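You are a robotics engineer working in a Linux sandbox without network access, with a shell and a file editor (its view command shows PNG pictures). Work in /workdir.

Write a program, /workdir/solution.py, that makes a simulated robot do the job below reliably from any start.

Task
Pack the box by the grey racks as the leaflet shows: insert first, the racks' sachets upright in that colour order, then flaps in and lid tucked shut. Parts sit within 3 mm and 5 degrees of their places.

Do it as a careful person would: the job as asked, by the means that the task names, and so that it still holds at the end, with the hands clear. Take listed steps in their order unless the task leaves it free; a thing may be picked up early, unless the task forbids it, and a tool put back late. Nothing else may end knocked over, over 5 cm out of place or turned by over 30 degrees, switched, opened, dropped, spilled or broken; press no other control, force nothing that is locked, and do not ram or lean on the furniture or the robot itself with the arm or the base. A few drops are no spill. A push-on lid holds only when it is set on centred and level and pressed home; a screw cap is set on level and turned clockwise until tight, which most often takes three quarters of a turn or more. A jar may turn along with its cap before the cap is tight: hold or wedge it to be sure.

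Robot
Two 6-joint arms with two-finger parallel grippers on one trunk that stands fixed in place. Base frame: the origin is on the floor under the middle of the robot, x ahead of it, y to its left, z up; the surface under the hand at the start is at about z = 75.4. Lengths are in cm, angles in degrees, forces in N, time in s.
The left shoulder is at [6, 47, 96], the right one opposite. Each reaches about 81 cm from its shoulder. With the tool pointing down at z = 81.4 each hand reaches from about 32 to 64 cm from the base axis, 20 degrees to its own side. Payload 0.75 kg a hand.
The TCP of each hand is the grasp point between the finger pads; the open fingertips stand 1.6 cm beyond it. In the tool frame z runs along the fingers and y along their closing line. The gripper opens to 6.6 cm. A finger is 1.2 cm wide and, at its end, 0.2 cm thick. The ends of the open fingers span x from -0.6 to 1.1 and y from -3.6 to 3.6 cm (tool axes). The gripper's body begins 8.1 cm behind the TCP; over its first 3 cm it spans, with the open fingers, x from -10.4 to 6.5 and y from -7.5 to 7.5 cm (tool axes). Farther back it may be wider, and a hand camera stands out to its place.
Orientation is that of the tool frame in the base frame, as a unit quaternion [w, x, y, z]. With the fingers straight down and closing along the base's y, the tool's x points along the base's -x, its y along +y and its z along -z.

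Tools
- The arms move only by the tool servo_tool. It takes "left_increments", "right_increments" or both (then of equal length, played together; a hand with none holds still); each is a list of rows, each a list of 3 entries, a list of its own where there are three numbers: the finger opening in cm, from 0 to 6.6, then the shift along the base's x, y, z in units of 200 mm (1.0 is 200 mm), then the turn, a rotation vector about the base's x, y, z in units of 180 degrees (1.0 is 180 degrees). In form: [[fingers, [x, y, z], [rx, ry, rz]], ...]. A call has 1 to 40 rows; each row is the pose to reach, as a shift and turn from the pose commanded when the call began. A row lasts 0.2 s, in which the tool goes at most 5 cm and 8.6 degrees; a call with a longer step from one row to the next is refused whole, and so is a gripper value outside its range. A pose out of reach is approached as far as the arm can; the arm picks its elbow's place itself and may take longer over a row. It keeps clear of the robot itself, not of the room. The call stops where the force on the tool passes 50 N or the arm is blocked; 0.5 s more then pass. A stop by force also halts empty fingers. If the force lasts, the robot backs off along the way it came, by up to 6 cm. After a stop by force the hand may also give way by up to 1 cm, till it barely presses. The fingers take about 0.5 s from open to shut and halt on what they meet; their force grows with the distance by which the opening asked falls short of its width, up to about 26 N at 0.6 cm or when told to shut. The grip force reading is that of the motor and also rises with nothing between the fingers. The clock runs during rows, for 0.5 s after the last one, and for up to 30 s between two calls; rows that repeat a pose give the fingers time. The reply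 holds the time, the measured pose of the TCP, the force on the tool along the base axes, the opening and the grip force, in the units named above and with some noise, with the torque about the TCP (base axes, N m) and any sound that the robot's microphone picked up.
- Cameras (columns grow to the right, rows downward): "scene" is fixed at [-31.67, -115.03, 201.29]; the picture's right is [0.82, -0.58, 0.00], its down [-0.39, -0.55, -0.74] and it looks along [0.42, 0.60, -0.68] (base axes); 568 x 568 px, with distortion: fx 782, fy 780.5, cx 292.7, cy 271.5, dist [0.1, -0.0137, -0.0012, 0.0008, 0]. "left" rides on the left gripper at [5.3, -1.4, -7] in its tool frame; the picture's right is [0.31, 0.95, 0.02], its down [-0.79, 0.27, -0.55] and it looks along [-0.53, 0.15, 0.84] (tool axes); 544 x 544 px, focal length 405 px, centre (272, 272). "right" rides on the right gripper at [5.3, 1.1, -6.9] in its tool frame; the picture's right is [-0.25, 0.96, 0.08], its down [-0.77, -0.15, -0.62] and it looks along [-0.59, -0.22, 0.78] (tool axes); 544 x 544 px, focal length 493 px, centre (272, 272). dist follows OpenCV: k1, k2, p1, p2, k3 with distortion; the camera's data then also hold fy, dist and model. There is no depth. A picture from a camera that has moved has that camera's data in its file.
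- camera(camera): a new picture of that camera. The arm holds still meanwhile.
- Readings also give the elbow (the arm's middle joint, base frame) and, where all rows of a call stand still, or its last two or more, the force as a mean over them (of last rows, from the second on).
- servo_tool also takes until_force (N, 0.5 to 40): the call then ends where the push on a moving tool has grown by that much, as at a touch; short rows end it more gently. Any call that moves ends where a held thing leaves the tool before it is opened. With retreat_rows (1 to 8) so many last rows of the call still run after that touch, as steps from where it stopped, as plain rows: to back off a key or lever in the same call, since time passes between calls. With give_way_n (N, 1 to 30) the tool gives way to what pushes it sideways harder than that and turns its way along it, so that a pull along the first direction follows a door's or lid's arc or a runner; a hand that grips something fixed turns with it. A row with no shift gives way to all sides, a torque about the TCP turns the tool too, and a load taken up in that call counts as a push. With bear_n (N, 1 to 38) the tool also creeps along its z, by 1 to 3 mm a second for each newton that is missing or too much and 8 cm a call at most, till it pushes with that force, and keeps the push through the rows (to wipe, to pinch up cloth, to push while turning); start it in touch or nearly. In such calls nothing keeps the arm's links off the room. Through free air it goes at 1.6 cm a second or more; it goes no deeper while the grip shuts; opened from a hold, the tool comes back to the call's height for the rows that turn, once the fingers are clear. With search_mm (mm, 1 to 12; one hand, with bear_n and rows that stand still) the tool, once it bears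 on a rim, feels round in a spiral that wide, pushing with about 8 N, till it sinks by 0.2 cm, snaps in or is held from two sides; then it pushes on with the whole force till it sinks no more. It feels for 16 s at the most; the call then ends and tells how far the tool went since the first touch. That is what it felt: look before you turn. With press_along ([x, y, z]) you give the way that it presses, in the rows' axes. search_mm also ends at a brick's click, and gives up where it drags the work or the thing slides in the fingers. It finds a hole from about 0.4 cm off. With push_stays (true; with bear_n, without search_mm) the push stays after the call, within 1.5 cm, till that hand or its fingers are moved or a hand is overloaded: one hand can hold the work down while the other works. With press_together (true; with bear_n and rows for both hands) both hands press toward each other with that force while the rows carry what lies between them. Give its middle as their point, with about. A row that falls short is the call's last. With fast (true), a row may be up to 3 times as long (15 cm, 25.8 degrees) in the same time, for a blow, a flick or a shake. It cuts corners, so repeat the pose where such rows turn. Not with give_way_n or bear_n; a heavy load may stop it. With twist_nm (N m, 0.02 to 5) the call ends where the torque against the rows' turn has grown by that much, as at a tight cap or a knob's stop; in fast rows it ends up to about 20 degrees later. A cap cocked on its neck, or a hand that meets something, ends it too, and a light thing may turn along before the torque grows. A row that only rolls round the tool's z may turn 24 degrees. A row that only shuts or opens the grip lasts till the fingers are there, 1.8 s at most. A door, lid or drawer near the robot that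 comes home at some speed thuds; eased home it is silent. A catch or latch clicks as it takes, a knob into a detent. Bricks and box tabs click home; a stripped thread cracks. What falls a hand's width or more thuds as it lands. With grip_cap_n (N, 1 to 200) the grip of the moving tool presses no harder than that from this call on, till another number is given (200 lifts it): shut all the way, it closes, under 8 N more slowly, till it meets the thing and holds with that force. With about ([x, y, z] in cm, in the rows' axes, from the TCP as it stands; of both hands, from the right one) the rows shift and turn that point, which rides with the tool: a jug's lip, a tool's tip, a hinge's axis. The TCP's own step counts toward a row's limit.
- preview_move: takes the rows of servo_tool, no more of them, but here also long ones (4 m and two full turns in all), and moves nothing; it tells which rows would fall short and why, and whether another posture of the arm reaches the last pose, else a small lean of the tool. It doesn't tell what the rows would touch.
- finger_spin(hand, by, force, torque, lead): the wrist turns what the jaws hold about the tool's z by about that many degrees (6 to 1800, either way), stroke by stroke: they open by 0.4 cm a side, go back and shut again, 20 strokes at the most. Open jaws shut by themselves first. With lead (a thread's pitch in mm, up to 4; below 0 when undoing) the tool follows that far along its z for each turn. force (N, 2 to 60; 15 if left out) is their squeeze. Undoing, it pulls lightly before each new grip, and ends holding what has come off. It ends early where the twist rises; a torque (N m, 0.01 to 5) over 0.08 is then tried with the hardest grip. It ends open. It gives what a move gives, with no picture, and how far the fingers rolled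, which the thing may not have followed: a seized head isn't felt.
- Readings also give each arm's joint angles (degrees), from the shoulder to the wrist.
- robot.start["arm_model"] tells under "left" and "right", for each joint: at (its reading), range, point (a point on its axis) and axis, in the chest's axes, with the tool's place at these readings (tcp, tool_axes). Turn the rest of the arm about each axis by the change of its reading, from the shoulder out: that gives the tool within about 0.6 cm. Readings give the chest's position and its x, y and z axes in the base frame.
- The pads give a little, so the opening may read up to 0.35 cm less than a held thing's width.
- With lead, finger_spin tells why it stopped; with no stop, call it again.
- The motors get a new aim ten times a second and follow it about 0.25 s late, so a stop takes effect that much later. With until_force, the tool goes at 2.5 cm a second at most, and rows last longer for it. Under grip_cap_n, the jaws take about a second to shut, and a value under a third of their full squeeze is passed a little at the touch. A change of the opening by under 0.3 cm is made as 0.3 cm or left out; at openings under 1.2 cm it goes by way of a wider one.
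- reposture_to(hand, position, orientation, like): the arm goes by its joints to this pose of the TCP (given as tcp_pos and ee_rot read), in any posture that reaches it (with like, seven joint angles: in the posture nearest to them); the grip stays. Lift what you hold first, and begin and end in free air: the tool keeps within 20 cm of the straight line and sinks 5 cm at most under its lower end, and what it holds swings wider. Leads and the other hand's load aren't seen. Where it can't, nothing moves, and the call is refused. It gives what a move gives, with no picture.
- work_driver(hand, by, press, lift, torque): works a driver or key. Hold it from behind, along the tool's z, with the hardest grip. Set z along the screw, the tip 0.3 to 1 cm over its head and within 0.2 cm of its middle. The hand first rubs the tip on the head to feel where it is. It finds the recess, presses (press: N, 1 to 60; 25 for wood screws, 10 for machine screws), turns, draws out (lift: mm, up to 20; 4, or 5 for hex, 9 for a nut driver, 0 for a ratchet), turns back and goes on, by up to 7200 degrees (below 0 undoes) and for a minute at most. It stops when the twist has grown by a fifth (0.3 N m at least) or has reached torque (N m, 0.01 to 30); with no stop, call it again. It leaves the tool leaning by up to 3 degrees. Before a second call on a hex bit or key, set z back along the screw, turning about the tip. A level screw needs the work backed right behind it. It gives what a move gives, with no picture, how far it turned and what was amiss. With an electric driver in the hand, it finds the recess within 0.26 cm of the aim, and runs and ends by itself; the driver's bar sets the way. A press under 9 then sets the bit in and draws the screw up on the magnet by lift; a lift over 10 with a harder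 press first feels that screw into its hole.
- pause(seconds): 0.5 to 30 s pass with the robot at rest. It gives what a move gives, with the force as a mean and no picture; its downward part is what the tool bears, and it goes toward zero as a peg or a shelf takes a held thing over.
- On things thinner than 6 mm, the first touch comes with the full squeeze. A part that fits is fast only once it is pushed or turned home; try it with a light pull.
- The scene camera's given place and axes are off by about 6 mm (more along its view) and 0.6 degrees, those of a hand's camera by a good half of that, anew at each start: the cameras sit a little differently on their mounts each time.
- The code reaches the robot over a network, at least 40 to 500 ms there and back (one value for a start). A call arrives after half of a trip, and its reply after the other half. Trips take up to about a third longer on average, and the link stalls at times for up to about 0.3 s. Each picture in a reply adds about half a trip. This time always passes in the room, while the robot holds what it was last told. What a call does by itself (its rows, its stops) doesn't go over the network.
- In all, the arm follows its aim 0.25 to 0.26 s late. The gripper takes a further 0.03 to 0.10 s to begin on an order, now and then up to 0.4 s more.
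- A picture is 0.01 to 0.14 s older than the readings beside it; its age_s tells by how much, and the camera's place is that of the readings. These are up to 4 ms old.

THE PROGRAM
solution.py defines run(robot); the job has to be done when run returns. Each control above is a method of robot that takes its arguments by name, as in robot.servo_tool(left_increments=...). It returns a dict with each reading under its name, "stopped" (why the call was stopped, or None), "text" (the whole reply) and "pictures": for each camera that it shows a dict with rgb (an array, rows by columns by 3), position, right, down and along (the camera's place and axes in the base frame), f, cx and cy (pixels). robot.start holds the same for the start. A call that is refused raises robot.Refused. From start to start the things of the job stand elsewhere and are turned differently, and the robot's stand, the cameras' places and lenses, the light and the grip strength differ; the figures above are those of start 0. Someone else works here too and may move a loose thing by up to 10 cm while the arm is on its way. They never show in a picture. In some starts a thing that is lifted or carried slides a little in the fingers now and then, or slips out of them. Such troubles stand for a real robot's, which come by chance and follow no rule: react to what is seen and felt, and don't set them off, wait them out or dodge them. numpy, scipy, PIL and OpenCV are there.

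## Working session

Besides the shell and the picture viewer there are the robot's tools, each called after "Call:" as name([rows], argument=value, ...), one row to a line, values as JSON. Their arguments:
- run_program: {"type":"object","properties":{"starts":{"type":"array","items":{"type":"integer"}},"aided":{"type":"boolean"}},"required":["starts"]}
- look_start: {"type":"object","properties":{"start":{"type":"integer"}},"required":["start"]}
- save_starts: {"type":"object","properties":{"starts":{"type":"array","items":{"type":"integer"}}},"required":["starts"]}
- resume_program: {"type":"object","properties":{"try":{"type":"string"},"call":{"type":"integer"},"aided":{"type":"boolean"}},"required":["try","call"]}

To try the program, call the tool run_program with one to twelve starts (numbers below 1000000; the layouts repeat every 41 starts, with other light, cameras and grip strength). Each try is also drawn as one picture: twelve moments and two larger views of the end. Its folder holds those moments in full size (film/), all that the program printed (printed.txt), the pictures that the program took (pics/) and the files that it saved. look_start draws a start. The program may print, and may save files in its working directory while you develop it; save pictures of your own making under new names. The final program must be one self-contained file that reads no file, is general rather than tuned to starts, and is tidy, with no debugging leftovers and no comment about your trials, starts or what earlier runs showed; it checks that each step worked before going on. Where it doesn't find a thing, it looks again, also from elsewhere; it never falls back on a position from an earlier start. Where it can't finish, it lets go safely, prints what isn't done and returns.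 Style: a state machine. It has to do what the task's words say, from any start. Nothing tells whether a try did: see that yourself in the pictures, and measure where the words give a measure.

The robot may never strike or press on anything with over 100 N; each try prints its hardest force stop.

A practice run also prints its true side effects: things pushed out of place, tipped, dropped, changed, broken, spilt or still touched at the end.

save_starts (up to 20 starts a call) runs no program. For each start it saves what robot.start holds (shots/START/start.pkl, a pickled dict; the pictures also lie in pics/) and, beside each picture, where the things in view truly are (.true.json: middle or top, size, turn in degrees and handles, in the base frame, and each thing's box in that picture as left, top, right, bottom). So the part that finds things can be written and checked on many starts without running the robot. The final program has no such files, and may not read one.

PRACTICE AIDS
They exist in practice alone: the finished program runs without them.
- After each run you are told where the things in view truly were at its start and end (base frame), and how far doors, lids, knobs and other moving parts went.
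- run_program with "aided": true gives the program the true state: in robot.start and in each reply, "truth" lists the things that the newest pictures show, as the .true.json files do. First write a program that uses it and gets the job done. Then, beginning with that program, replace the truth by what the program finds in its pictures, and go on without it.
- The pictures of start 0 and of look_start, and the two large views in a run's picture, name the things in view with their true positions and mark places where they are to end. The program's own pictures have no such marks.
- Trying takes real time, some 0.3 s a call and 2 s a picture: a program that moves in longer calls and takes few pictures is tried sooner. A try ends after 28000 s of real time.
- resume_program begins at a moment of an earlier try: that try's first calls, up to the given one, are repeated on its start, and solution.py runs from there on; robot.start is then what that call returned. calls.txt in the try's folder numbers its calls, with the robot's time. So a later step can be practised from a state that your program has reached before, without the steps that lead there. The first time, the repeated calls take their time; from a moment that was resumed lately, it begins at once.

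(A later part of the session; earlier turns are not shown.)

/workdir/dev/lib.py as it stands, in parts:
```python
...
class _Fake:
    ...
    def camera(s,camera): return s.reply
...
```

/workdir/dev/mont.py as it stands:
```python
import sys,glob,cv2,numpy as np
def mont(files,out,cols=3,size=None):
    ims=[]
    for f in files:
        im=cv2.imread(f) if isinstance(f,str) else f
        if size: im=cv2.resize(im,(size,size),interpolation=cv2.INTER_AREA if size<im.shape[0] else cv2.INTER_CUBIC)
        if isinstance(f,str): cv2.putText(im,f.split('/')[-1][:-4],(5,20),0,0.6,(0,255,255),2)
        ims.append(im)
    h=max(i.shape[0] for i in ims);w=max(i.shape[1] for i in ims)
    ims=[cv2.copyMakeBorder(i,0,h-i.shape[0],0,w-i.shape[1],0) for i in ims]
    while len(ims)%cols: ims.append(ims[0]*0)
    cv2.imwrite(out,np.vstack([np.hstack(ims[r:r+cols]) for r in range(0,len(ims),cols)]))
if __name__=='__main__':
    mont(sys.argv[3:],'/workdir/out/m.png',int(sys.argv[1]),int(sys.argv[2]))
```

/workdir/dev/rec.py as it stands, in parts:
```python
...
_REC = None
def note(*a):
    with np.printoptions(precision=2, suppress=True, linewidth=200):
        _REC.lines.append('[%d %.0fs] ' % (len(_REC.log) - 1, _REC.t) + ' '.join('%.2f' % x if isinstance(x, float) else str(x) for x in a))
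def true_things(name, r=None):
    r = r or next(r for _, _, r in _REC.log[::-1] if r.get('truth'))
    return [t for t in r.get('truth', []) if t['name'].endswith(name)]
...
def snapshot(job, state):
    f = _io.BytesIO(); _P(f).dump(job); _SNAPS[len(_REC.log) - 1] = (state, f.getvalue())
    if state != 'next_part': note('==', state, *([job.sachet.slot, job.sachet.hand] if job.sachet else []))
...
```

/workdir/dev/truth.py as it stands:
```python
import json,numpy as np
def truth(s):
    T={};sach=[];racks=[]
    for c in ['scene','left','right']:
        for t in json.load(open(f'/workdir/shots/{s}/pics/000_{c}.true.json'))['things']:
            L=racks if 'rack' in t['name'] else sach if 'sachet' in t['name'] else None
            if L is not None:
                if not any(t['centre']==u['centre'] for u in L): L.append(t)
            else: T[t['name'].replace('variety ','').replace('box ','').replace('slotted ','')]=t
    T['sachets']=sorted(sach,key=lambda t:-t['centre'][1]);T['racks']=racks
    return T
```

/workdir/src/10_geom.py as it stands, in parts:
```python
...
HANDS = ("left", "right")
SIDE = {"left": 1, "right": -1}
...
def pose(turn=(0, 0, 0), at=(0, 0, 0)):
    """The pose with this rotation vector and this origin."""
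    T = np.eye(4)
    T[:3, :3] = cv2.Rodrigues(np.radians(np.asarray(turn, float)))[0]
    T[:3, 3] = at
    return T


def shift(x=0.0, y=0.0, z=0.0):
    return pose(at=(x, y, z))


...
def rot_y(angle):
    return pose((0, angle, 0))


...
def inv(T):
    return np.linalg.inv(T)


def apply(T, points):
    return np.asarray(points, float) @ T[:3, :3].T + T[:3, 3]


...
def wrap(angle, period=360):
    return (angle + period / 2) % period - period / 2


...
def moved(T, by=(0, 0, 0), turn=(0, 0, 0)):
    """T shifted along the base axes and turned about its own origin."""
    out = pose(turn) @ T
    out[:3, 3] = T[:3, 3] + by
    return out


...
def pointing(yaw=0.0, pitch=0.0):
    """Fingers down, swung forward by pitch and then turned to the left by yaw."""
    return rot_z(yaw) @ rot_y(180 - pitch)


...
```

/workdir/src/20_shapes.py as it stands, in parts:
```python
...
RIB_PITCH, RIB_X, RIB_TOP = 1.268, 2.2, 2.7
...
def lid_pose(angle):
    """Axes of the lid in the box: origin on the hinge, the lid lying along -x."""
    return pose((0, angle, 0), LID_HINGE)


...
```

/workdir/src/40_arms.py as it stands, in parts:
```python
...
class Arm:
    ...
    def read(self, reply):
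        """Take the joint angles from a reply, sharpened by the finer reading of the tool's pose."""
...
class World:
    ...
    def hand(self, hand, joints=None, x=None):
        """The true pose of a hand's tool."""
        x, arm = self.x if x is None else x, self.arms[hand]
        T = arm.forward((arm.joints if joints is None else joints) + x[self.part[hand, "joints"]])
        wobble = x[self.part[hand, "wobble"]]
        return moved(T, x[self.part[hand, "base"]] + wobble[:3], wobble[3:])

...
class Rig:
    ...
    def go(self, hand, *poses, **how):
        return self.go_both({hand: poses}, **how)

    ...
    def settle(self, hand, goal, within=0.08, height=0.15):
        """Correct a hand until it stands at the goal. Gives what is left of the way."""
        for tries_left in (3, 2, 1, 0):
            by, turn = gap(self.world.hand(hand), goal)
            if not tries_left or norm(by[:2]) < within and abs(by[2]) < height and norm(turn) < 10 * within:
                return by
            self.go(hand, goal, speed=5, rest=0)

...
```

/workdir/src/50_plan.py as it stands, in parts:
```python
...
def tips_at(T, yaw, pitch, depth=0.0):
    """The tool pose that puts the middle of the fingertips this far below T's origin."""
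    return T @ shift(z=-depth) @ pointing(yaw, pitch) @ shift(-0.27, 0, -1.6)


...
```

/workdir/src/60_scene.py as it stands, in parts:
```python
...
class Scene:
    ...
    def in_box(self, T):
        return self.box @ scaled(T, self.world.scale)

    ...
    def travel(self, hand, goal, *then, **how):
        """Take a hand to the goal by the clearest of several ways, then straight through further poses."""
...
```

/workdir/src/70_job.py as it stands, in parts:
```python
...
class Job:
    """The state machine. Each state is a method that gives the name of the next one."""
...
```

```bash
cd /workdir && cat src/70_job.py dev/rec.py dev/x4.py dev/build.py
```

```text
# ---------------------------------------------------------------- the job

GRIP_CAP = 9


class Job:
    """The state machine. Each state is a method that gives the name of the next one."""

    def __init__(self, robot):
        self.rig = Rig(robot)
        self.world, self.scene = self.rig.world, Scene(self.rig)
        self.sachet = self.grip = None

    def move(self, hand, *poses, **how):
        stopped = self.rig.go(hand, *poses, **how)
        if stopped:
            raise Trouble(f"the {hand} hand was stopped: {stopped}")

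    def planner(self):
        scene = self.scene
        front = min(scene.where(rack)[0, 3] for rack in scene.racks.values()) - 4
        return Planner(self.rig.arms, self.world.scale, scene.leaflet_block(), scene.part_blocks(headroom=9), front)

    def insert_top(self):
        T = self.world.thing("insert")
        return pose((0, 0, wrap(yaw_of(T) + 25, 180) - 25), T[:3, 3] + (0, 0, RIB_TOP * self.world.scale))

    def seat(self, sachet):
        """The pose in which a sachet is to end."""
        x, y, _ = self.scene.insert_in_box[:3, 3]
        return self.scene.in_box(pose((0, 0, yaw_of(self.scene.insert_in_box)), (x / 2, y, 0)) @ box_seat(sachet.slot))

    def survey(self):
        scene = self.scene
        self.rig.go_both({hand: [shift(27, SIDE[hand] * 21, 106) @ pointing(0, -8)] for hand in HANDS}, opening=6.6)
        for hand in HANDS:
            scene.find_rack(hand)
        order = scene.read_leaflet()
        left, right = (scene.where(scene.racks[hand])[:3, 3] for hand in HANDS)
        first = scene.find("box", HANDS[::-1], (left + right) / 2 + (7, 0, 0))
        for hand in (first, OTHER[first]):
            scene.locate("box", hand, 26, -SIDE[hand] * 10, -8)
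            scene.locate("box", hand, 27, -SIDE[hand] * 65, 22)
            scene.park(hand)
        scene.find("insert", ["left"], left + (14, 0, 0))
        scene.sachets = scene.find_sachets("left") + scene.find_sachets("right")
        for sachet, colour in zip(scene.sachets, name_colours([sachet.hue for sachet in scene.sachets], 2)):
            sachet.colour = colour
        scene.sachets.sort(key=lambda sachet: order.index(sachet.colour))
        for slot, sachet in enumerate(scene.sachets):
            sachet.slot = slot
        note(order, [s.colour[0] + s.hand[0] for s in scene.sachets])  #D
        return "place_box"

    def place_box(self):
        """Slide the box to where both hands reach into it."""
        scene, scale = self.scene, self.world.scale
        moves = [(sachet.hand, scene.top_of(sachet), scaled(box_seat(sachet.slot), scale))
                 for sachet in scene.sachets if not sachet.packed]
        if "insert" in scene.known:
            moves.append(("left", self.insert_top(), shift(z=RIB_TOP)))
        plan = self.planner().place_for(scene.box, moves)
        if plan:
            hand, route = plan
            note('  plan', hand, route[-1][:2, 3], float(yaw_of(route[-1])))  #D
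            before = scene.box
            scene.park(OTHER[hand])
            if norm(gap(before, scene.locate("box", hand))[0]) > 1:
                return "place_box"
            grips = [wall_grip(T, scale, hand) for T in [scene.box] + route]
            scene.travel(hand, moved(grips[0], (0, 0, 5)), opening=3)
            self.move(hand, grips[0], speed=6)
            self.rig.settle(hand, grips[0], 0.3, 0.2)
            self.rig.grip(hand, 0, grip_cap_n=GRIP_CAP)
            self.move(hand, *[moved(T, (0, 0, 0.3)) for T in grips], speed=6)
            self.move(hand, grips[-1], speed=4)
            self.rig.grip(hand, 3)
            self.move(hand, moved(grips[-1], (0, 0, 6)))
            self.world.put("box", route[-1], 1)
            scene.locate("box", hand)
            scene.park(hand)
        return "next_part"

    def next_part(self):
        if self.scene.insert_in_box is None:
            return "take_insert"
        self.sachet = next((sachet for sachet in self.scene.sachets if not sachet.packed), None)
        return "take_sachet" if self.sachet else "fold_flaps"

    def take_insert(self):
        """Grip the insert across its five middle ribs."""
        scene, world, scale = self.scene, self.world, self.world.scale
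        scene.locate("insert", "left", 24, yaw_of(self.insert_top()))
        pitch, _ = self.planner().pitch_for("left", self.insert_top(), scene.in_box(shift(z=RIB_TOP)), scene.box)
        span = (4 * RIB_PITCH + 0.55) * scale
        scene.travel("left", tips_at(self.insert_top() @ shift(-2.5), 0, pitch, -2.5), opening=span + 0.35)
        if not world.measure("insert", scene.look("left"), INSERT, 0.65, (12, 8, 5, 3, 2)):
            raise Trouble("the insert isn't under the hand")
        above = tips_at(self.insert_top(), 0, pitch, -0.7)
        self.move("left", above, speed=5)
        self.rig.settle("left", above)
        self.move("left", tips_at(self.insert_top(), 0, pitch, RIB_BITE), speed=3)
        width = self.rig.grip("left", 0, grip_cap_n=GRIP_CAP)
        note('  width', float(width), float(span))  #D
        if abs(width - span + 0.1) > 0.45:
            raise Trouble("the fingers missed the insert's ribs")
        self.grip = inv(world.hand("left")) @ self.insert_top() @ shift(z=-RIB_TOP * scale)
        scene.known.discard("insert")
        scene.loads["left"] = placed(self.grip, balls_at(lattice(np.linspace(-5, 5, 4), np.linspace(-6.8, 6.8, 5), 0)))
        self.move("left", moved(world.hand("left"), (0, 0, 10.5)), speed=8)
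        return "set_insert"

    def watch(self, hand, T, tool):
        """Turn a hand's camera on the pose T from the box's side, clear of the other hand at the pose tool."""
        avoid = [block(shift(*ball[:3]), (0, 0, -8), (0, 0, 3), ball[3]) for ball in placed(tool, BODY_BALLS)]
        views = [(distance, yaw_of(self.scene.box) - SIDE[hand] * heading, pitch)
                 for heading in (82, 70, 58, 46, 35) for pitch in (32, 22) for distance in (26, 30)]
        self.scene.face(hand, T[:3, 3], views, avoid)

    def set_insert(self):
        scene, world = self.scene, self.world

        def holding(height, back=0.0):
            return scene.in_box(shift(back, 0, height)) @ inv(self.grip)

        self.watch("right", scene.in_box(shift(z=7.5)), holding(7.5))
        if not scene.spot("box", scene.look("right"), 12):
            raise Trouble("the box can't be seen")
        scene.travel("left", holding(10.5))
        for height in (9.4, 7.4):
            self.move("left", holding(height), speed=5)
            self.rig.settle("left", holding(height))
            for hand, doubt in (("left", spread(0.2, 0.15, 0.2, 1, 3, 1)), ("right", spread(0.15, 0.05, 0.15, 0.5, 1, 0.5))):
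                picture = scene.look(hand)
                fit = fit_shape(picture, INSERT, world.view(picture, world.hand("left") @ self.grip), doubt, (6, 4, 3, 2, 1.5))
                note('  held', hand, float(fit.support), fit.change); mark(picture, fit.pose, INSERT)  #D
                picture.cover(apply(fit.pose, np.vstack([lattice([-INSERT_X, INSERT_X], [-INSERT_Y, INSERT_Y], 0),
                                                         lattice([-RIB_X, RIB_X], [-INSERT_Y, INSERT_Y], RIB_TOP)])))
                scene.spot("box", picture)
                if fit.support > 0.6:
                    self.grip = inv(world.hand("left")) @ world.unview(picture, fit.pose)
                elif hand == "left":
                    raise Trouble("the insert isn't in the hand")
            compare(self, 'insert', world.hand("left") @ self.grip @ shift(z=1.35))  #D
        self.rig.settle("left", holding(7.3, 0.12))
        self.move("left", holding(5.8, 0.12), holding(4), holding(0.3), speed=3)
        self.rig.settle("left", holding(0.25), 0.15)
        scene.look("right"); compare(self, 'insert', world.hand("left") @ self.grip @ shift(z=1.35))  #D
        self.rig.grip("left", (4 * RIB_PITCH + 0.55) * world.scale + 0.4)
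        scene.loads["left"] = np.zeros((0, 4))
        self.move("left", moved(world.hand("left"), (0, 0, 2)), speed=3, rest=0)
        self.move("left", moved(world.hand("left"), (0, 0, 8)))
        return "check_insert"

    def check_insert(self):
        scene, world = self.scene, self.world
        scene.shapes["box"] = OPEN_BOX
        scene.face("left", scene.in_box(shift(z=4))[:3, 3],
                   itertools.product((24, 27, 21), [yaw_of(scene.box)], (-15, -8, 0)))
        picture = scene.look("left")
        world.loosen("box", 0.2)
        if not scene.spot("box", picture, 12):
            raise Trouble("the box can't be seen")
        floor = world.view(picture, scene.in_box(shift(z=0.1)))
        fit = fit_shape(picture, RIBS, floor, spread(0.15, 0.15, 0.1, 0.5, 0.5, 1), (4, 3, 2, 1.2))
        note('  insert in box', float(fit.support), fit.change); mark(picture, fit.pose, RIBS)  #D
        compare(self, 'insert', world.unview(picture, fit.pose) @ shift(z=1.35))  #D
        if fit.support < 0.6:
            raise Trouble("the insert doesn't lie in the box")
        scene.insert_in_box = nudged(np.eye(4), fit.change)
        return "next_part"

    def sight_sachet(self, sachet, views, spans):
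        scene, hand = self.scene, sachet.hand
        top = scene.top_of(sachet)
        scene.face(hand, top[:3, 3] - (0, 0, 1), [(d, yaw_of(top) + heading, p) for d, heading, p in views])
        picture = scene.look(hand)
        T, quality = search_sachet(picture, sachet.hue, self.world.view(picture, top), spans)
        note('  sight', float(quality), difference(self.world.view(picture, top), T)); mark(picture, T)  #D
        if quality < 0.2:
            raise Trouble(f"a {sachet.colour} sachet isn't where it was")
        sachet.sighting = Sighting(hand, picture.joints, T)

    def take_sachet(self):
        scene, world, sachet, hand = self.scene, self.world, self.sachet, self.sachet.hand
        pitch, _ = self.planner().pitch_for(hand, scene.top_of(sachet), self.seat(sachet), scene.box)
        if norm(gap(world.hand(OTHER[hand]), scene.box)[0][:2]) < 14:
            scene.park(OTHER[hand])
        slants = [(d, SIDE[hand] * heading, 8) for heading in (-55, -40, 55) for d in (22, 26)]
        self.sight_sachet(sachet, slants, (2, 1.2, 0, 0, 0, 6))
        self.sight_sachet(sachet, itertools.product((17, 21, 25), [-SIDE[hand] * 15], (5, 15)), (0, 0.9, 0, 0, 0, 4))
        hover = moved(self.seat(sachet), (0, 0, SACHET_HOVER))
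        self.watch(OTHER[hand], hover @ shift(z=-4.5), tips_at(hover, 0, pitch, SACHET_BITE))
        top = scene.top_of(sachet)
        scene.travel(hand, tips_at(top, 0, pitch, -2.5), opening=2)
        self.move(hand, tips_at(top, 0, pitch, -0.6), speed=5, rest=0)
        self.move(hand, tips_at(top, 0, pitch, SACHET_BITE), speed=4)
        self.rig.settle(hand, tips_at(top, 0, pitch, SACHET_BITE), 0.12, 0.2)
        width = self.rig.grip(hand, 0, grip_cap_n=GRIP_CAP)
        note('  pitch', pitch, 'width', float(width))  #D
        self.grip, sachet.in_rack = inv(world.hand(hand)) @ top, False
        scene.loads[hand] = placed(self.grip, balls_at(lattice(np.linspace(-4.7, 4.7, 5), 0, [0, -3, -6]), 0.2))
        self.move(hand, moved(world.hand(hand), (0, 0, 3)), speed=5, rest=0)
        self.move(hand, moved(world.hand(hand), (0, 0, SACHET_CARRY - 3.8)), speed=12, rest=0)
        return "set_sachet"

    def set_sachet(self):
        scene, world, sachet, hand = self.scene, self.world, self.sachet, self.sachet.hand

        def holding(height):
            return moved(self.seat(sachet), (0, 0, height)) @ inv(self.grip)

        scene.travel(hand, holding(SACHET_CARRY), speed=12)
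        for _ in range(3):
            self.move(hand, holding(SACHET_HOVER), speed=5)
            picture = scene.look(hand); mark(picture, world.view(picture, scene.box), OPEN_BOX); mark(picture, world.view(picture, world.hand(hand) @ self.grip))  #D
            picture = scene.look(OTHER[hand])
            held = world.view(picture, world.hand(hand) @ self.grip)
            T, quality = search_sachet(picture, sachet.hue, held, (2, 0, 1.2, 0, 12, 0), SACHET_HEIGHT)
            note('  held', float(quality), difference(held, T)); mark(picture, T)  #D
            if quality < 0.2:
                raise Trouble(f"the {sachet.colour} sachet isn't in the hand")
            picture.cover(apply(T, lattice([-SACHET_X, SACHET_X], 0, [0, -SACHET_HEIGHT])))
            if not scene.spot("box", picture, 12):
                raise Trouble("the box can't be seen")
            change = difference(world.hand(hand) @ self.grip, world.unview(picture, T)) * [1, 0, 1, 0, 1, 0]
            self.grip = nudged(self.grip, change)
            compare(self, 'sachet', world.hand(hand) @ self.grip @ shift(z=-2.95 * world.scale))  #D
            if norm(change[:3]) < 0.8 and abs(change[4]) < 3:
                break
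        self.rig.settle(hand, holding(SACHET_HOVER - 0.3), 0.15, 0.3)
        self.move(hand, holding(3.3), speed=5)
        self.rig.settle(hand, holding(3.2), 0.08, 0.3)
        self.move(hand, holding(0.2), speed=3)
        scene.look(OTHER[hand]); compare(self, 'sachet', world.hand(hand) @ self.grip @ shift(z=-2.95 * world.scale))  #D
        self.rig.grip(hand, 0.8)
        scene.loads[hand] = np.zeros((0, 4))
        self.move(hand, moved(world.hand(hand), (0, 0, 2)), speed=4, rest=0)
        self.move(hand, moved(world.hand(hand), (0, 0, 5)), rest=0)
        return "check_sachet"

    def check_sachet(self):
        scene, world, sachet, hand = self.scene, self.world, self.sachet, self.sachet.hand
        world.loosen("box", 0.05)
        picture = scene.look(OTHER[hand])
        scene.spot("box", picture, 12)
        seat = world.view(picture, self.seat(sachet))
        T, quality = search_sachet(picture, sachet.hue, seat, (0.6, 0.5, 0, 0, 0, 0), 1.0)
        note('  seated', float(quality), difference(seat, T)); mark(picture, T)  #D
        compare(self, 'sachet', self.seat(sachet) @ shift(z=-2.95 * world.scale))  #D
        sachet.packed = True
        return "next_part"

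    def fold_flaps(self):
        self.scene.park("right"); self.scene.locate("box", "left", 24, yaw_of(self.scene.box), -12)  #D
        self.scene.park("left")  #D
        return "done"

    def run(self, state="survey"):
        while state != "done":
            snapshot(self, state)  #D
            state = getattr(self, state)()
        snapshot(self, state)  #D


def run(robot):
    Job(robot).run()


# ---- development recorder
import pickle as _pickle, traceback as _tb, time as _time
class _Rec:
    def __init__(s, robot):
        s._r = robot; s.start = robot.start; s.Refused = robot.Refused; s.log = [('start', {}, robot.start)]; s.lines = []; s.t = 0
    def __getattr__(s, name):
        def call(**kw):
            try: r = getattr(s._r, name)(**kw)
            except s.Refused as e:
                s.log.append((name, kw, {'refused': str(e)})); note('REFUSED', e); raise
            s.log.append((name, kw, r)); s.t = r.get('time_s', s.t)
            if r.get('stopped'): note('STOPPED', r['stopped'])
            odd = [l for l in r.get('text', '').split('\n') if not l.startswith(('left_', 'right_', 'time_s', 'chest', 'taken', 'left joints', 'right joints', 'truth'))]
            if odd: note('TEXT', odd)
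            return r
        return call
_REC = None
def note(*a):
    with np.printoptions(precision=2, suppress=True, linewidth=200):
        _REC.lines.append('[%d %.0fs] ' % (len(_REC.log) - 1, _REC.t) + ' '.join('%.2f' % x if isinstance(x, float) else str(x) for x in a))
def true_things(name, r=None):
    r = r or next(r for _, _, r in _REC.log[::-1] if r.get('truth'))
    return [t for t in r.get('truth', []) if t['name'].endswith(name)]
_measure = World.measure
def _m(self, name, picture, *a, **k):
    f = _measure(self, name, picture, *a, **k)
    note('  measure', name, picture.hand, *((float(f.support), f.count, f.change) if f else ('FAIL',)), '->', self.x[self.part[name]], 'z', float(self.table), 'k %.3f' % self.scale)
    if f: mark(picture, f.pose, a[0])
    return f
World.measure = _m
import io as _io, base64 as _b64, zlib as _zl
_c = [[x, 0, z] for x, z in ((-SACHET_X, 0), (SACHET_X, 0), (SACHET_X, -5.9), (-SACHET_X, -5.9))]
_SACH = Shape([[_c[i], _c[(i + 1) % 4]] for i in range(4)], step=.3)
def mark(picture, T, shape=_SACH):
    r = next(r for _, k, r in _REC.log[::-1] if k.get('camera') == picture.hand)
    r.setdefault('marks', []).append(picture.outline(shape, T)[1])
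def compare(job, name, T):
    rs = [r for _, _, r in _REC.log[::-1] if r.get('truth')]
    if not rs: return
    b = next(t for r in rs for t in true_things('variety box', r)); k = b['size'][0] / 14
    B = pose((0, 0, b['yaw'] + 90), b['centre']) @ shift(z=-3.3 * k)
    mine = apply(inv(job.scene.box), T[:3, 3]); c = [apply(inv(B), t['centre']) for t in true_things(name, rs[0])]
    note('  CMP', name, 'mine', mine, 'true-mine', min(c, key=lambda c: norm(c - mine)) - mine if c else None)
class _P(_pickle.Pickler):
    def persistent_id(s, o):
        if o is _REC: return '_REC'
        if isinstance(o, type) and globals().get(o.__name__) is o and o is not Rotation: return o.__name__
class _U(_pickle.Unpickler):
    def persistent_load(s, n): return globals()[n]
_SNAPS = {}
def snapshot(job, state):
    f = _io.BytesIO(); _P(f).dump(job); _SNAPS[len(_REC.log) - 1] = (state, f.getvalue())
    if state != 'next_part': note('==', state, *([job.sachet.slot, job.sachet.hand] if job.sachet else []))
_RESUME = None
def _resume(robot):
    job = _U(_io.BytesIO(_zl.decompress(_b64.b64decode(_RESUME[1])))).load(); job.run(_RESUME[0])
_run = _resume if _RESUME else run
def run(robot):
    global _REC
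    _REC = _Rec(robot); t0 = _time.time(); c0 = _time.process_time()
    try: _run(_REC)
    except BaseException:
        note(_tb.format_exc()); print(_tb.format_exc()[-300:])
    finally:
        note('real', _time.time() - t0, 'cpu', _time.process_time() - c0)
        if not getattr(robot, 'replay', False) is True:
            _pickle.dump(_REC.log, open('log.pkl', 'wb')); _pickle.dump(_SNAPS, open('snaps.pkl', 'wb')); open('notes.txt', 'w').write('\n'.join(_REC.lines) + '\n')
def _x(self):
    rig=self.rig;W=self.world;S=self.scene;robot=rig.robot;go=rig.go
    def ang(tag,cam='right'):
        r=robot.camera(camera=cam)
        note(tag,*['%s %s'%(t['name'][12:15],t['now']) for t in sorted(r['truth'],key=lambda t:t['name']) if 'now' in t],*[(t['centre'],t['yaw'],t['tilt']) for t in true_things('variety box',r)],
             *[apply(inv(S.box)@W.hand('left'),[.76,s*rig.arms['left'].width/2,1.6])[::2]/W.scale for s in(-1,1)])
    def watch(h): S.face(h,S.in_box(shift(-2,0,7))[:3,3],[(d,yaw_of(S.box)-SIDE[h]*a,30) for a in(72,60) for d in(27,30)])
    for h in HANDS[::-1]:
        s=SIDE[h];watch(OTHER[h])
        tip=lambda y,z:tips_at(S.in_box(shift(-1,s*y,z)),-s*50,25)
        S.travel(h,tip(10,11),tip(9.6,8.0),opening=0)
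        go(h,tip(7,8.2),tip(6.1,7.9),tip(5.5,7.2),speed=2.5); ang('flap down',OTHER[h])
        go(h,tip(5.5,12),speed=6); ang('flap free',OTHER[h])
    def hp(a,r,w,off=0):
        lean=np.interp(a,[40,100],[5,-12])
        P=apply(lid_pose(a),[-r,np.interp(a,[40,90],[0,2]),off])
        return S.in_box(shift(*P))@rot_y(-lean)@pointing(-90,np.interp(a,[40,90],[15,30]))@shift(-0.76,-w/2,-1.6)
    S.travel(h,moved(hp(115,8,6.6,off=2),(0,0,6)),hp(115,8,6.6,off=2),opening=6.6); ang('behind')
    go(h,*[hp(a,8,6.6) for a in (100,85,70,55)],speed=5); ang('55')
    go(h,hp(40,7.5,6.6),hp(28,7,6.6),hp(17,6,6.6),speed=4); ang('17')
    snapshot(self,'x')
    for a,bend in [(17,38),(22,55),(26,68),(29,78),(31,88),(32,98)]:
        Q=apply(tuck_pose(a,bend),[-TUCK_LENGTH,0,0]);P=apply(lid_pose(a),[-6,0,0])
        w=-(apply(rot_y(5),Q-P)[0])*W.scale
        go(h,hp(a,6,w),speed=3,opening=w,rest=2); ang('a%d b%d w%.1f'%(a,bend,w))
    for a in (24,18,13,10,7,4):
        go(h,hp(a,5.9,w),speed=3); ang('a%d'%a)
    w=5.5
    go(h,hp(4,5.9,w),speed=3,opening=w); ang('open')
    go(h,hp(-3,5.9,w),speed=3,opening=w,touching=True); ang('press')
    go(h,moved(hp(0,5.9,w),(0,0,8)),speed=5); ang('free')
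    return 'done'
Job.x=_x
# build.py [final] | [extra.py ...] [resume RUN CALL [STATE]]
import sys,glob,pickle,zlib,base64
a=sys.argv[1:];s=''.join(open(f).read() for f in sorted(glob.glob('/workdir/src/*.py')))
if a[:1]==['final']: s=''.join(l for l in s.splitlines(True) if not l.rstrip().endswith('#D'))
else:
    while a and a[0].endswith('.py'): s+='\n\n'+open(a.pop(0)).read()
    r=open('/workdir/dev/rec.py').read()
    if a:
        st,b=pickle.load(open(glob.glob('/workdir/runs/'+a[1]+'*')[0]+'/snaps.pkl','rb'))[int(a[2])]
        r=r.replace('_RESUME = None','_RESUME = (%r, %r)'%((a[3:]+[st])[0],base64.b64encode(zlib.compress(b))))
    s+=r
compile(s,'solution.py','exec');open('/workdir/solution.py','w').write(s)
```

```bash
cd /workdir && ls runs runs/013*/ runs/013*/pics && cat runs/013*/notes.txt | cut -c1-260 && cat dev/show.py dev/lib.py
```

```text
runs:
002_start1
004_start1
005_start1
006_start0
006_start25
006_start8
007_start16
007_start21
007_start36
008_start25
009_start25
010_start25
011_start0
011_start12
011_start14
011_start15
011_start26
011_start28
011_start29
011_start3
011_start36
011_start4
012_start25
013_start25

runs/013_start25/:
calls.txt
film
film.png
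log.pkl
notes.txt
pics
printed.txt
snaps.pkl
solution.py

runs/013_start25/pics:
416_left.json
416_left.png
418_left.json
418_left.png
422_right.json
422_right.png
424_right.json
424_right.png
426_right.json
426_right.png
428_right.json
428_right.png
430_right.json
430_right.png
432_right.json
432_right.png
434_right.json
434_right.png
436_right.json
436_right.png
439_right.json
439_right.png
441_right.json
441_right.png
443_right.json
443_right.png
445_right.json
445_right.png
447_right.json
447_right.png
449_right.json
449_right.png
451_right.json
451_right.png
453_right.json
453_right.png
455_right.json
455_right.png
457_right.json
457_right.png
459_right.json
459_right.png
461_right.json
461_right.png
[0 0s] == x
[4 564s] flap down lef 118.0 lid 115.3 rig 15.2 tuc 62.0 ([37.4, -0.3, 79.0], -89.0, 0) [-9.71 17.99] [-3.05 17.81]
[6 566s] flap free lef 118.0 lid 115.3 rig 52.0 tuc 62.0 ([37.4, -0.3, 79.0], -90.0, 0) [-9.71 17.99] [-3.05 17.81]
[10 574s] flap down lef 6.1 lid 115.3 rig 52.0 tuc 62.0 ([37.4, -0.4, 79.0], -89.0, 0) [-1.18  6.69] [-1.18  6.69]
[12 577s] flap free lef 47.0 lid 115.3 rig 52.0 tuc 62.0 ([37.4, -0.4, 79.0], -89.0, 0) [-1.29 11.64] [-1.29 11.64]
[14 580s] behind lef 47.0 lid 116.7 rig 52.0 tuc 62.1 ([37.4, -0.4, 79.0], -90.0, 0) [ 3.9  14.11] [10.48 12.52]
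[16 584s] 55 lef 47.0 lid 69.0 rig 51.4 tuc 62.1 ([36.0, -0.8, 79.0], -88.0, 0) [-5.9  13.95] [ 0.87 14.15]
[18 587s] 17 lef 47.0 lid 68.5 rig 49.3 tuc 53.2 ([32.5, -1.3, 79.0], -85.0, 0) [-7.36  8.09] [-0.62  8.69]
[18 587s] == x
[20 589s] a17 b38 w5.6 lef 47.0 lid 69.2 rig 51.0 tuc 33.5 ([32.0, -1.2, 79.0], -86.0, 0) [-6.51  7.55] [-0.93  8.02]
[22 591s] a22 b55 w5.3 lef 47.0 lid 71.5 rig 51.6 tuc 58.3 ([32.0, -1.2, 79.0], -86.0, 0) [-5.72  8.62] [-0.45  9.02]
[24 592s] a26 b68 w5.0 lef 47.0 lid 73.4 rig 51.6 tuc 55.6 ([32.0, -1.2, 79.0], -86.0, 0) [-5.29  8.69] [-0.02  9.14]
[26 594s] a29 b78 w4.7 lef 47.0 lid 81.9 rig 51.6 tuc 58.3 ([32.0, -1.2, 79.0], -86.0, 0) [-4.8   9.49] [0.16 9.96]
[28 596s] a31 b88 w4.5 lef 47.0 lid 81.9 rig 51.6 tuc 58.3 ([32.0, -1.2, 79.0], -86.0, 0) [-4.41  9.46] [0.16 9.85]
[30 597s] a32 b98 w4.2 lef 47.0 lid 81.9 rig 51.6 tuc 58.3 ([32.0, -1.2, 79.0], -86.0, 0) [-4.13  9.57] [0.13 9.96]
[32 599s] a24 lef 47.0 lid 82.7 rig 51.6 tuc 46.5 ([32.0, -1.2, 79.0], -86.0, 0) [-4.18  9.01] [0.08 9.41]
[34 600s] a18 lef 47.0 lid 82.0 rig 51.6 tuc 23.1 ([32.0, -1.2, 79.0], -86.0, 0) [-4.63  8.24] [-0.37  8.61]
[36 602s] a13 lef 47.0 lid 81.3 rig 51.6 tuc 15.4 ([32.0, -1.2, 79.0], -86.0, 0) [-4.7   7.93] [-0.43  8.31]
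[38 603s] a10 lef 47.0 lid 79.5 rig 51.6 tuc 15.5 ([32.1, -1.3, 79.0], -86.0, 1) [-4.75  7.86] [-0.49  8.26]
[40 605s] a7 lef 47.0 lid 78.9 rig 51.6 tuc 15.4 ([32.1, -1.3, 79.0], -86.0, 1) [-4.79  7.8 ] [-0.49  8.23]
[42 606s] a4 lef 47.0 lid 79.0 rig 51.6 tuc 15.4 ([32.1, -1.3, 79.0], -86.0, 0) [-4.86  7.78] [-0.52  8.21]
[44 608s] open lef 47.0 lid 68.5 rig 50.1 tuc 20.5 ([32.4, -1.3, 79.4], -87.0, 5) [-5.79  7.45] [-0.07  8.06]
[46 610s] press lef 46.6 lid 67.5 rig 48.0 tuc 20.8 ([32.4, -1.3, 79.4], -87.0, 5) [-5.94  7.36] [-0.1   8.01]
[48 612s] free lef 46.7 lid 80.8 rig 51.7 tuc 64.6 ([31.4, -0.6, 79.0], -89.0, 0) [-7.32 11.19] [-1.64 11.45]
[48 612s] == done
[48 612s] real 148.77 cpu 0.72
# show.py run cols size call... : hand pictures of the given calls, turned upright
import sys,pickle,glob,cv2,numpy as np
sys.path.insert(0,'/workdir/dev')
from mont import mont
d=sorted(glob.glob('/workdir/runs/'+sys.argv[1]+'*'))[0]
L=pickle.load(open(d+'/log.pkl','rb'));ims=[]
for c in sys.argv[4:]:
    c=int(c)
    while not L[c][2].get('pictures'): c+=1
    for n,p in L[c][2]['pictures'].items():
        im=np.ascontiguousarray(np.asarray(p['rgb'],np.uint8)[...,::-1])
        for j,m in enumerate(L[c][2].get('marks',[])):
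            for u in m: cv2.circle(im,tuple(np.rint(u*8).astype(int).tolist()),7,[(0,255,0),(255,255,0),(255,0,255)][j%3],-1,cv2.LINE_AA,3)
        if n!='scene': im=np.ascontiguousarray(im[::-1,::-1])
        cv2.putText(im,f'{c} {n}',(5,25),0,0.8,(0,255,255),2);ims.append(im)
mont(ims,'/workdir/out/m.png',int(sys.argv[2]),int(sys.argv[3]))
import glob,pickle,sys
sys.path.insert(0,'/workdir/dev')
for _f in sorted(glob.glob('/workdir/src/*.py')): exec(compile(open(_f).read(),_f,'exec'))
from truth import truth
from mont import mont
np.set_printoptions(precision=2,suppress=True,linewidth=200)
def start(s): return pickle.load(open(f'/workdir/shots/{s}/start.pkl','rb'))
def log(run): return pickle.load(open(sorted(glob.glob('/workdir/runs/'+run))[0]+'/log.pkl','rb'))
class _Fake:
    def __init__(s,L): s.start=L[0][2];s.Refused=RuntimeError
    def camera(s,camera): return s.reply
def survey(s):
    """rig, {(hand,tag):picture}, truth"""
    L=log(f'011_start{s}');f=_Fake(L);rig=Rig(f);P={}
    for n,k,r in L[1:]:
        if n=='servo_tool':
            for a in rig.arms.values(): a.read(r)
        elif 'tag' in r: f.reply=r;P[k['camera'],r['tag']]=rig.look(k['camera'])
    al=[t for _,_,r in L for t in r.get('truth',[])]
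    get=lambda n:sorted({tuple(np.round(np.array(t['centre'])/2)):t for t in al[::-1] if t['name'].endswith(n)}.values(),key=lambda t:-t['centre'][1])
    b=get('variety box')[0];k=b['size'][0]/14;z=b['foot_top_z'][0]
    ps=lambda t,p=180:pose((0,0,wrap(t['yaw']+90,p)),t['centre'][:2]+[z])
    T={'k':k,'z':z,'box':ps(b,360),'insert':ps(get('insert')[0]),'left rack':ps(get('rack')[0]),'right rack':ps(get('rack')[-1]),'sachets':get('sachet'),'leaflet':(get('leaflet')+[None])[0]}
    return rig,P,T
SURVEYED=[0,3,4,12,14,15,26,28,29,36]
def bgr(p): return np.ascontiguousarray(p.rgb.clip(0,255).astype(np.uint8)[...,::-1])
def draw(p,shape=None,T=None,im=None,col=(0,255,0),z=1):
    if im is None: im=cv2.resize(bgr(p),None,fx=z,fy=z,interpolation=cv2.INTER_CUBIC)
    z=im.shape[0]/544
    if shape is not None:
        for u in p.outline(shape,T)[1]: cv2.circle(im,tuple(np.rint(((u+.5)*z-.5)*8).astype(int).tolist()),8,col,-1,cv2.LINE_AA,3)
    return im
def up(im,text=''):
    im=np.ascontiguousarray(im[::-1,::-1]);cv2.putText(im,str(text),(5,25),0,.8,(0,255,255),2);return im
NAME={'orange':'orange','lemon':'yellow','apple':'green','berry':'red','grape':'purple'}
_c=[[x,0,z] for x,z in((-SACHET_X,0),(SACHET_X,0),(SACHET_X,-5.9),(-SACHET_X,-5.9))];SACH=Shape([[_c[i],_c[(i+1)%4]] for i in range(4)],step=.3)
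```

View /workdir/start0/pics/000_scene.png

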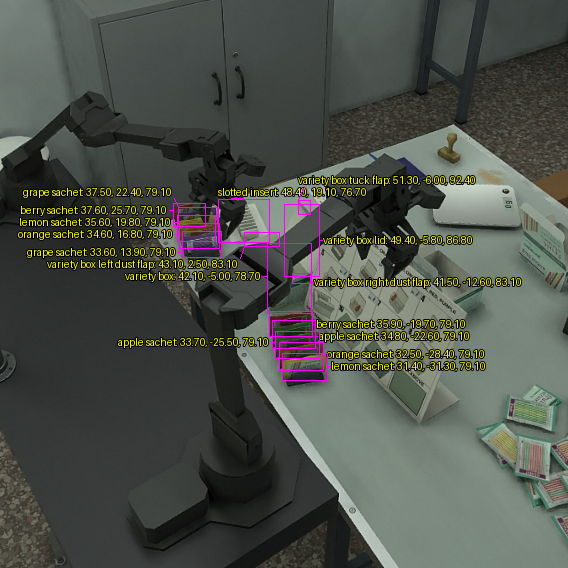

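```bash
cd /workdir && python3 dev/show.py 013 3 500 4 10 12 14 16 18
```

```text
(no output)
```

View /workdir/out/m.png

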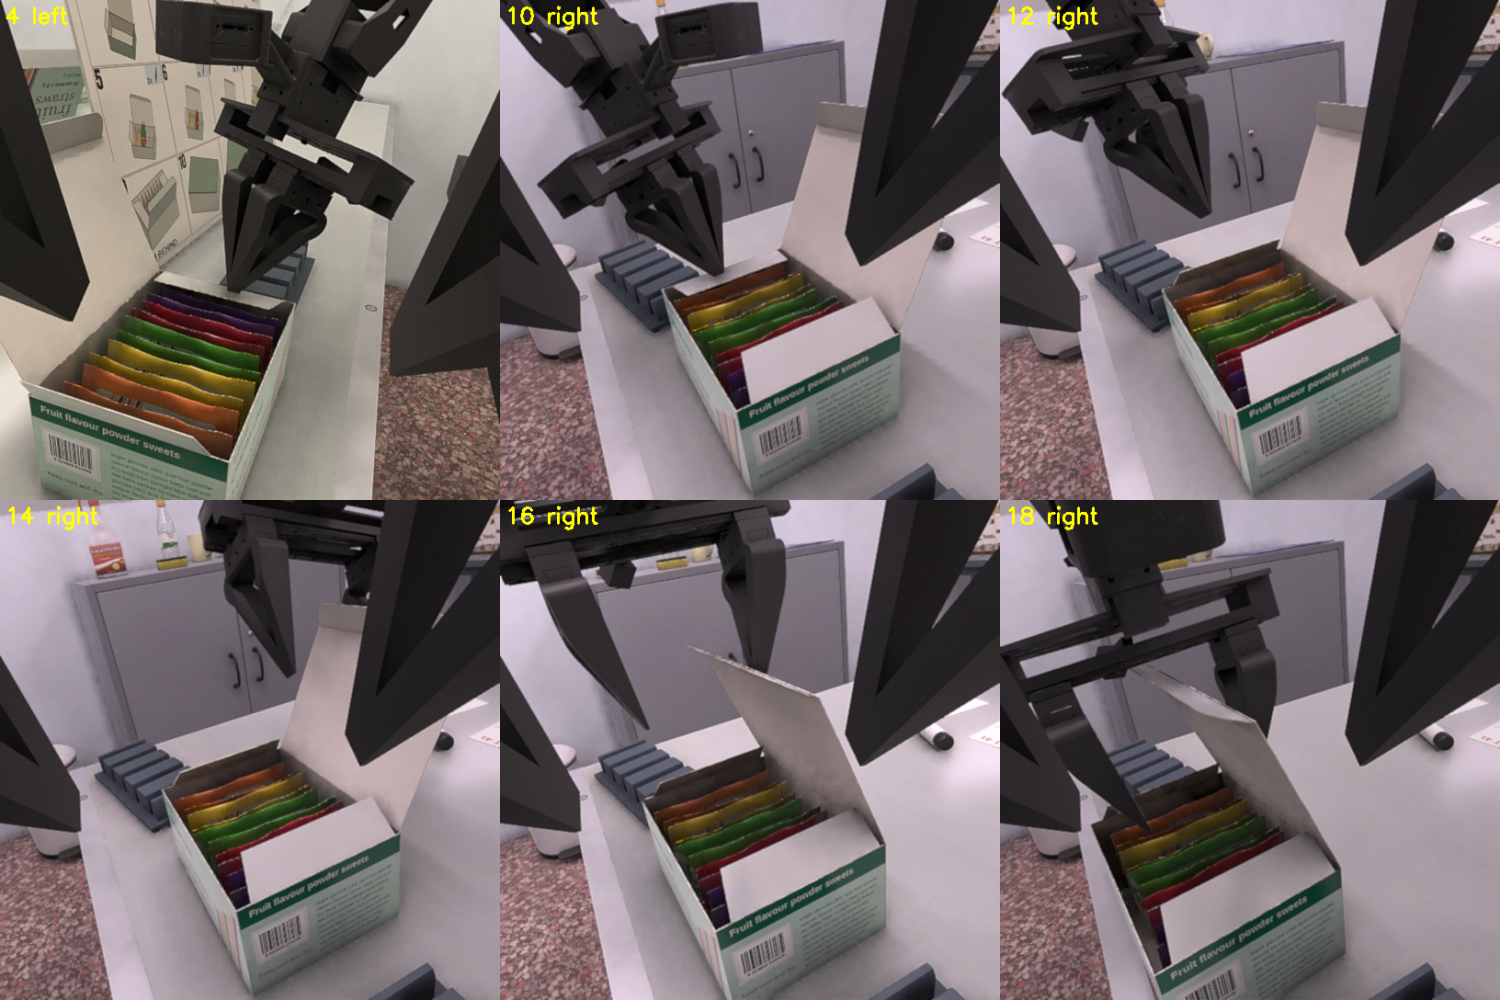

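```bash
cd /workdir && cat > dev/xl.py <<'EOF'
def ang(self,tag,cam='scene',h='left'):
    rig=self.rig;W=self.world;S=self.scene
    r=rig.robot.camera(camera=cam)
    f=next((q for _,_,q in _REC.log[::-1] if 'left_wrist_force' in q))
    note(tag,*['%s %s'%(t['name'][12:15],t['now']) for t in sorted(r['truth'],key=lambda t:t['name']) if 'now' in t],*[(t['centre'],t['yaw'],t['tilt']) for t in true_things('variety box',r)],
         *[apply(inv(S.box)@W.hand(h),[.76,s*rig.arms[h].width/2,1.6])[::2]/W.scale for s in(-1,1)],f['left_wrist_force'],f['right_wrist_force'])
def sach(self,tag,cam='scene'):
    r=self.rig.robot.camera(camera=cam);b=true_things('variety box',r)[0];k=b['size'][0]/14
    B=pose((0,0,b['yaw']+90),b['centre'])@shift(z=-3.3*k)
    ss=sorted([(*apply(inv(B),t['centre']),t['tilt']) for t in true_things('sachet',r)],key=lambda s:-s[1])
    note(tag,' '.join('(%.2f %.2f %d)'%(x,wrap(y-.5*RIB_PITCH*k,RIB_PITCH*k),t) for x,y,z,t in ss))
EOF
cat > dev/x5.py <<'EOF'
def _x(self):
    rig=self.rig;W=self.world;S=self.scene;robot=rig.robot;go=rig.go
    sach(self,'s0')
    for h in HANDS:
        s=SIDE[h]
        tip=lambda y,z:tips_at(S.in_box(shift(-1,s*y,z)),-s*50,25)
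        S.travel(h,tip(10,11),tip(9.6,8.0),opening=0)
        go(h,tip(7,8.2),tip(6.1,7.9),tip(5.5,7.2),speed=2.5); ang(self,'flap down',h=h)
        for z in (6.7,6.4):
            rig.settle(h,tip(5.5,z),.2,.08); ang(self,'flap %.1f'%z,h=h)
        go(h,tip(5.5,9),tip(12,14),speed=6); ang(self,'flap free',h=h)
    sach(self,'s1')
    stop=lambda x,z:tips_at(S.in_box(shift(x,-3,z)),40,45)
    S.travel('right',stop(-8,10),stop(-7.5,5.8)); go('right',stop(-5.7,5.8),speed=3)
    h='left'
    def hp(a,r,w,off=0):
        lean=np.interp(a,[40,100],[5,-12])
        P=apply(lid_pose(a),[-r,np.interp(a,[40,90],[0,2]),off])
        return S.in_box(shift(*P))@rot_y(-lean)@pointing(-90,np.interp(a,[40,90],[25,30]))@shift(-0.76,-w/2,-1.6)
    S.travel(h,moved(hp(115,8,6.6,off=2),(0,0,6)),hp(115,8,6.6,off=2),opening=6.6); ang(self,'behind')
    snapshot(self,'x')
    go(h,*[hp(a,8,6.6) for a in (100,85,70)],speed=5); ang(self,'70','right')
    for a in (65,60,55,50,45,38):
        go(h,hp(a,8,6.6),speed=3,touching=True); ang(self,a,'right')
    sach(self,'s2')
    return 'done'
Job.x=_x
EOF
python3 dev/build.py dev/xl.py dev/x5.py resume 012 364 x
```

```text
(no output)
```

Call:
resume_program(try="012_start25", call=364, aided=true)

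```text
start 25: the program ran to its end; ended at 554 s after 1 calls; force stops 0; side effects: none; picture: runs/014_start25/film.png
truly, at the start (base frame, cm): variety box middle [40.2, 0.7, 79.0], turned -93.0 degrees; slotted insert middle [50.6, 18.2, 77.1], turned -110.0 degrees; orange sachet middle [37.3, -18.9, 79.5]; orange sachet middle [33.7, 15.9, 79.5]; lemon sachet middle [38.1, -24.9, 79.5]; lemon sachet middle [33.1, 18.9, 79.5]; apple sachet middle [34.4, 13.0, 79.5]; apple sachet middle [31.7, 24.8, 79.5]; berry sachet middle [37.2, -15.8, 79.5]; berry sachet middle [37.2, -12.8, 79.5]; grape sachet middle [37.3, -21.9, 79.5]; grape sachet middle [32.4, 21.9, 79.5]; variety box left dust flap middle [40.9, 8.1, 83.3], turned to 118.0 degrees (shut 0.0, open 150.0); variety box right dust flap middle [40.0, -6.6, 83.3], turned to 118.0 degrees (shut 0.0, open 150.0); variety box tuck flap middle [49.3, 0.2, 92.3], turned to 62.0 degrees (shut 10.0, open 80.0); variety box lid middle [47.4, 0.3, 87.0], turned to 115.0 degrees (shut 0.0, open 115.0)
truly, at the end (base frame, cm): variety box middle [37.4, -0.4, 79.0], turned -89.0 degrees; slotted insert middle [37.3, -0.5, 77.3], turned -89.0 degrees; orange sachet middle [37.3, 3.6, 79.0]; orange sachet middle [37.2, 5.0, 79.0]; lemon sachet middle [37.3, 1.1, 79.0]; lemon sachet middle [37.5, 2.5, 79.0]; apple sachet middle [37.7, -1.2, 79.0]; apple sachet middle [37.2, 0.0, 79.0]; berry sachet middle [37.5, -3.6, 79.0]; berry sachet middle [37.7, -2.4, 79.0]; grape sachet middle [37.2, -6.0, 79.0]; grape sachet middle [37.6, -4.8, 79.0]; sachet rack middle [33.1, 18.9, 77.2], turned -77.0 degrees; sachet rack middle [37.3, -18.9, 77.2], turned -89.0 degrees; variety box right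 dust flap middle [37.8, -7.8, 83.3], turned to 118.0 degrees (shut 0.0, open 150.0); variety box left dust flap middle [37.6, 7.0, 83.3], turned to 118.0 degrees (shut 0.0, open 150.0)
truly, parts that move: variety box left dust flap turns from 0 (shut) to 150 (open) degrees: 118 at the start, 118 to 118 on the way, 118 at the end; variety box right dust flap turns from 0 (shut) to 150 (open) degrees: 118 at the start, 118 to 118 on the way, 118 at the end; variety box tuck flap turns from 10 (shut) to 80 (open) degrees: 62 at the start, 62 to 62 on the way, 62 at the end; variety box lid turns from 0 (shut) to 115 (open) degrees: 115 at the start, 115 to 115 on the way, 115 at the end
)
  File "solution.py", line 1503, in _x
    sach(self,'s0')
    ~~~~^^^^^^^^^^^
  File "solution.py", line 1497, in sach
    ss=sorted([(*apply(inv(B),t['centre']),t['tilt']) for t in true_things('sachet',r)],key=lambda s:-s[1])
                                           ~^^^^^^^^
KeyError: 'tilt'
```

```bash
cd /workdir && cat runs/014*/notes.txt | cut -c1-260
```

```text
[0 0s] == x
[1 0s] Traceback (most recent call last):
  File "solution.py", line 1590, in run
    try: _run(_REC)
         ~~~~^^^^^^
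  File "solution.py", line 1585, in _resume
    job = _U(_io.BytesIO(_zl.decompress(_b64.b64decode(_RESUME[1])))).load(); job.run(_RESUME[0])
                                                                              ~~~~~~~^^^^^^^^^^^^
  File "solution.py", line 1480, in run
    state = getattr(self, state)()
  File "solution.py", line 1503, in _x
    sach(self,'s0')
    ~~~~^^^^^^^^^^^
  File "solution.py", line 1497, in sach
    ss=sorted([(*apply(inv(B),t['centre']),t['tilt']) for t in true_things('sachet',r)],key=lambda s:-s[1])
                                           ~^^^^^^^^
KeyError: 'tilt'

[1 0s] real 0.63 cpu 0.02
```

```bash
cd /workdir && python3 -c "
import pickle
L=pickle.load(open('runs/014_start25/log.pkl','rb'))
for t in L[1][2]['truth']: print({k:v for k,v in t.items() if k not in ('box','boxes')})
" | cut -c1-420
```

```text
{'name': 'variety box', 'centre': [37.4, -0.4, 79.0], 'size': [13.7, 10.2, 6.5], 'yaw': -89.0, 'tilt': 0, 'foot_top_z': [75.8, 82.2]}
{'name': 'slotted insert', 'centre': [37.3, -0.5, 77.3], 'size': [13.1, 9.6, 2.6], 'yaw': -89.0, 'tilt': 0, 'foot_top_z': [76.0, 78.6]}
{'name': 'orange sachet', 'centre': [37.3, 3.6, 79.0], 'corners': [[32.8, 4.0, 76.2], [32.9, 3.0, 81.9], [41.8, 3.0, 81.7], [41.7, 4.0, 76.2]], 'top_z': 81.9}
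{'name': 'orange sachet', 'centre': [37.2, 5.0, 79.0], 'corners': [[32.7, 5.3, 76.2], [32.7, 4.6, 81.9], [41.7, 4.9, 81.9], [41.7, 5.5, 76.2]], 'top_z': 81.9}
{'name': 'lemon sachet', 'centre': [37.3, 1.1, 79.0], 'corners': [[32.8, 1.3, 77.2], [32.8, 0.5, 81.7], [41.7, 0.8, 81.8], [41.8, 1.4, 77.3]], 'top_z': 81.9}
{'name': 'lemon sachet', 'centre': [37.5, 2.5, 79.0], 'corners': [[32.9, 2.6, 76.2], [33.0, 2.3, 81.9], [42.0, 2.4, 81.9], [42.0, 2.8, 76.2]], 'top_z': 81.9}
{'name': 'apple sachet', 'centre': [37.7, -1.2, 79.0], 'corners': [[33.2, -1.4, 81.9], [42.2, -1.6, 81.9], [42.2, -0.9, 76.2], [33.1, -1.0, 76.2]], 'top_z': 81.9}
{'name': 'apple sachet', 'centre': [37.2, 0.0, 79.0], 'corners': [[32.7, 0.0, 80.8], [32.7, -0.1, 76.2], [41.7, -0.1, 81.9], [41.7, 0.1, 79.6]], 'top_z': 81.9}
{'name': 'berry sachet', 'centre': [37.5, -3.6, 79.0], 'corners': [[33.0, -3.4, 81.9], [33.0, -3.7, 76.2], [42.0, -3.6, 76.2], [42.0, -3.3, 81.9]], 'top_z': 81.9}
{'name': 'berry sachet', 'centre': [37.7, -2.4, 79.0], 'corners': [[33.2, -2.5, 80.6], [33.2, -2.7, 81.8], [42.3, -2.5, 76.2], [42.3, -2.4, 76.2]], 'top_z': 82.0}
{'name': 'grape sachet', 'centre': [37.2, -6.0, 79.0], 'corners': [[32.8, -5.6, 81.8], [32.8, -6.3, 76.2], [41.7, -6.2, 76.2], [41.7, -5.6, 81.8]], 'top_z': 81.8}
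{'name': 'grape sachet', 'centre': [37.6, -4.8, 79.0], 'corners': [[33.1, -4.6, 81.9], [33.1, -5.2, 76.2], [42.2, -5.1, 76.2], [42.2, -4.4, 81.9]], 'top_z': 81.9}
{'name': 'sachet rack', 'centre': [33.1, 18.9, 77.2], 'size': [15.1, 7.6, 2.8], 'yaw': -77.0, 'tilt': 0, 'foot_top_z': [75.8, 78.6]}
{'name': 'sachet rack', 'centre': [37.3, -18.9, 77.2], 'size': [15.1, 7.6, 2.8], 'yaw': -89.0, 'tilt': 0, 'foot_top_z': [75.8, 78.6]}
{'name': 'variety box right dust flap', 'centre': [37.8, -7.8, 83.3], 'handles': [[37.5, -8.3, 84.2]], 'moves': 'turns', 'axis': [1.0, 0.01, 0.0], 'pivot': [37.5, -7.2, 82.3], 'now': 118.0, 'shut_open': [0.0, 150.0]}
{'name': 'variety box left dust flap', 'centre': [37.6, 7.0, 83.3], 'handles': [[37.3, 7.5, 84.2]], 'moves': 'turns', 'axis': [-1.0, -0.01, 0.0], 'pivot': [37.3, 6.4, 82.3], 'now': 118.0, 'shut_open': [0.0, 150.0]}
```

```bash
cd /workdir && python3 - <<'EOF'
s=open('dev/xl.py').read()
i=s.index('def sach')
s=s[:i]+'''def sach(self,tag,cam='scene'):
    r=self.rig.robot.camera(camera=cam) if cam else None
    if not true_things('variety box',r): return note(tag,'no box')
    b=true_things('variety box',r)[0];k=b['size'][0]/14
    B=pose((0,0,b['yaw']+90),b['centre'])@shift(z=-3.3*k)
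    def lean(t):
        c=apply(inv(B),t['corners']);return np.degrees(np.arctan(np.linalg.lstsq(np.c_[c[:,[2,0]],np.ones(4)],c[:,1],rcond=None)[0][0]))
    ss=sorted([(*apply(inv(B),t['centre']),lean(t)) for t in true_things('sachet',r)],key=lambda s:-s[1])
    note(tag,' '.join('(%.2f %.2f %d)'%(x,wrap(y-.5*RIB_PITCH*k,RIB_PITCH*k),t) for x,y,z,t in ss if abs(y)<7.5 and abs(x)<5))
'''
open('dev/xl.py','w').write(s)
EOF
python3 dev/build.py dev/xl.py dev/x5.py resume 012 364 x
```

```text
(no output)
```

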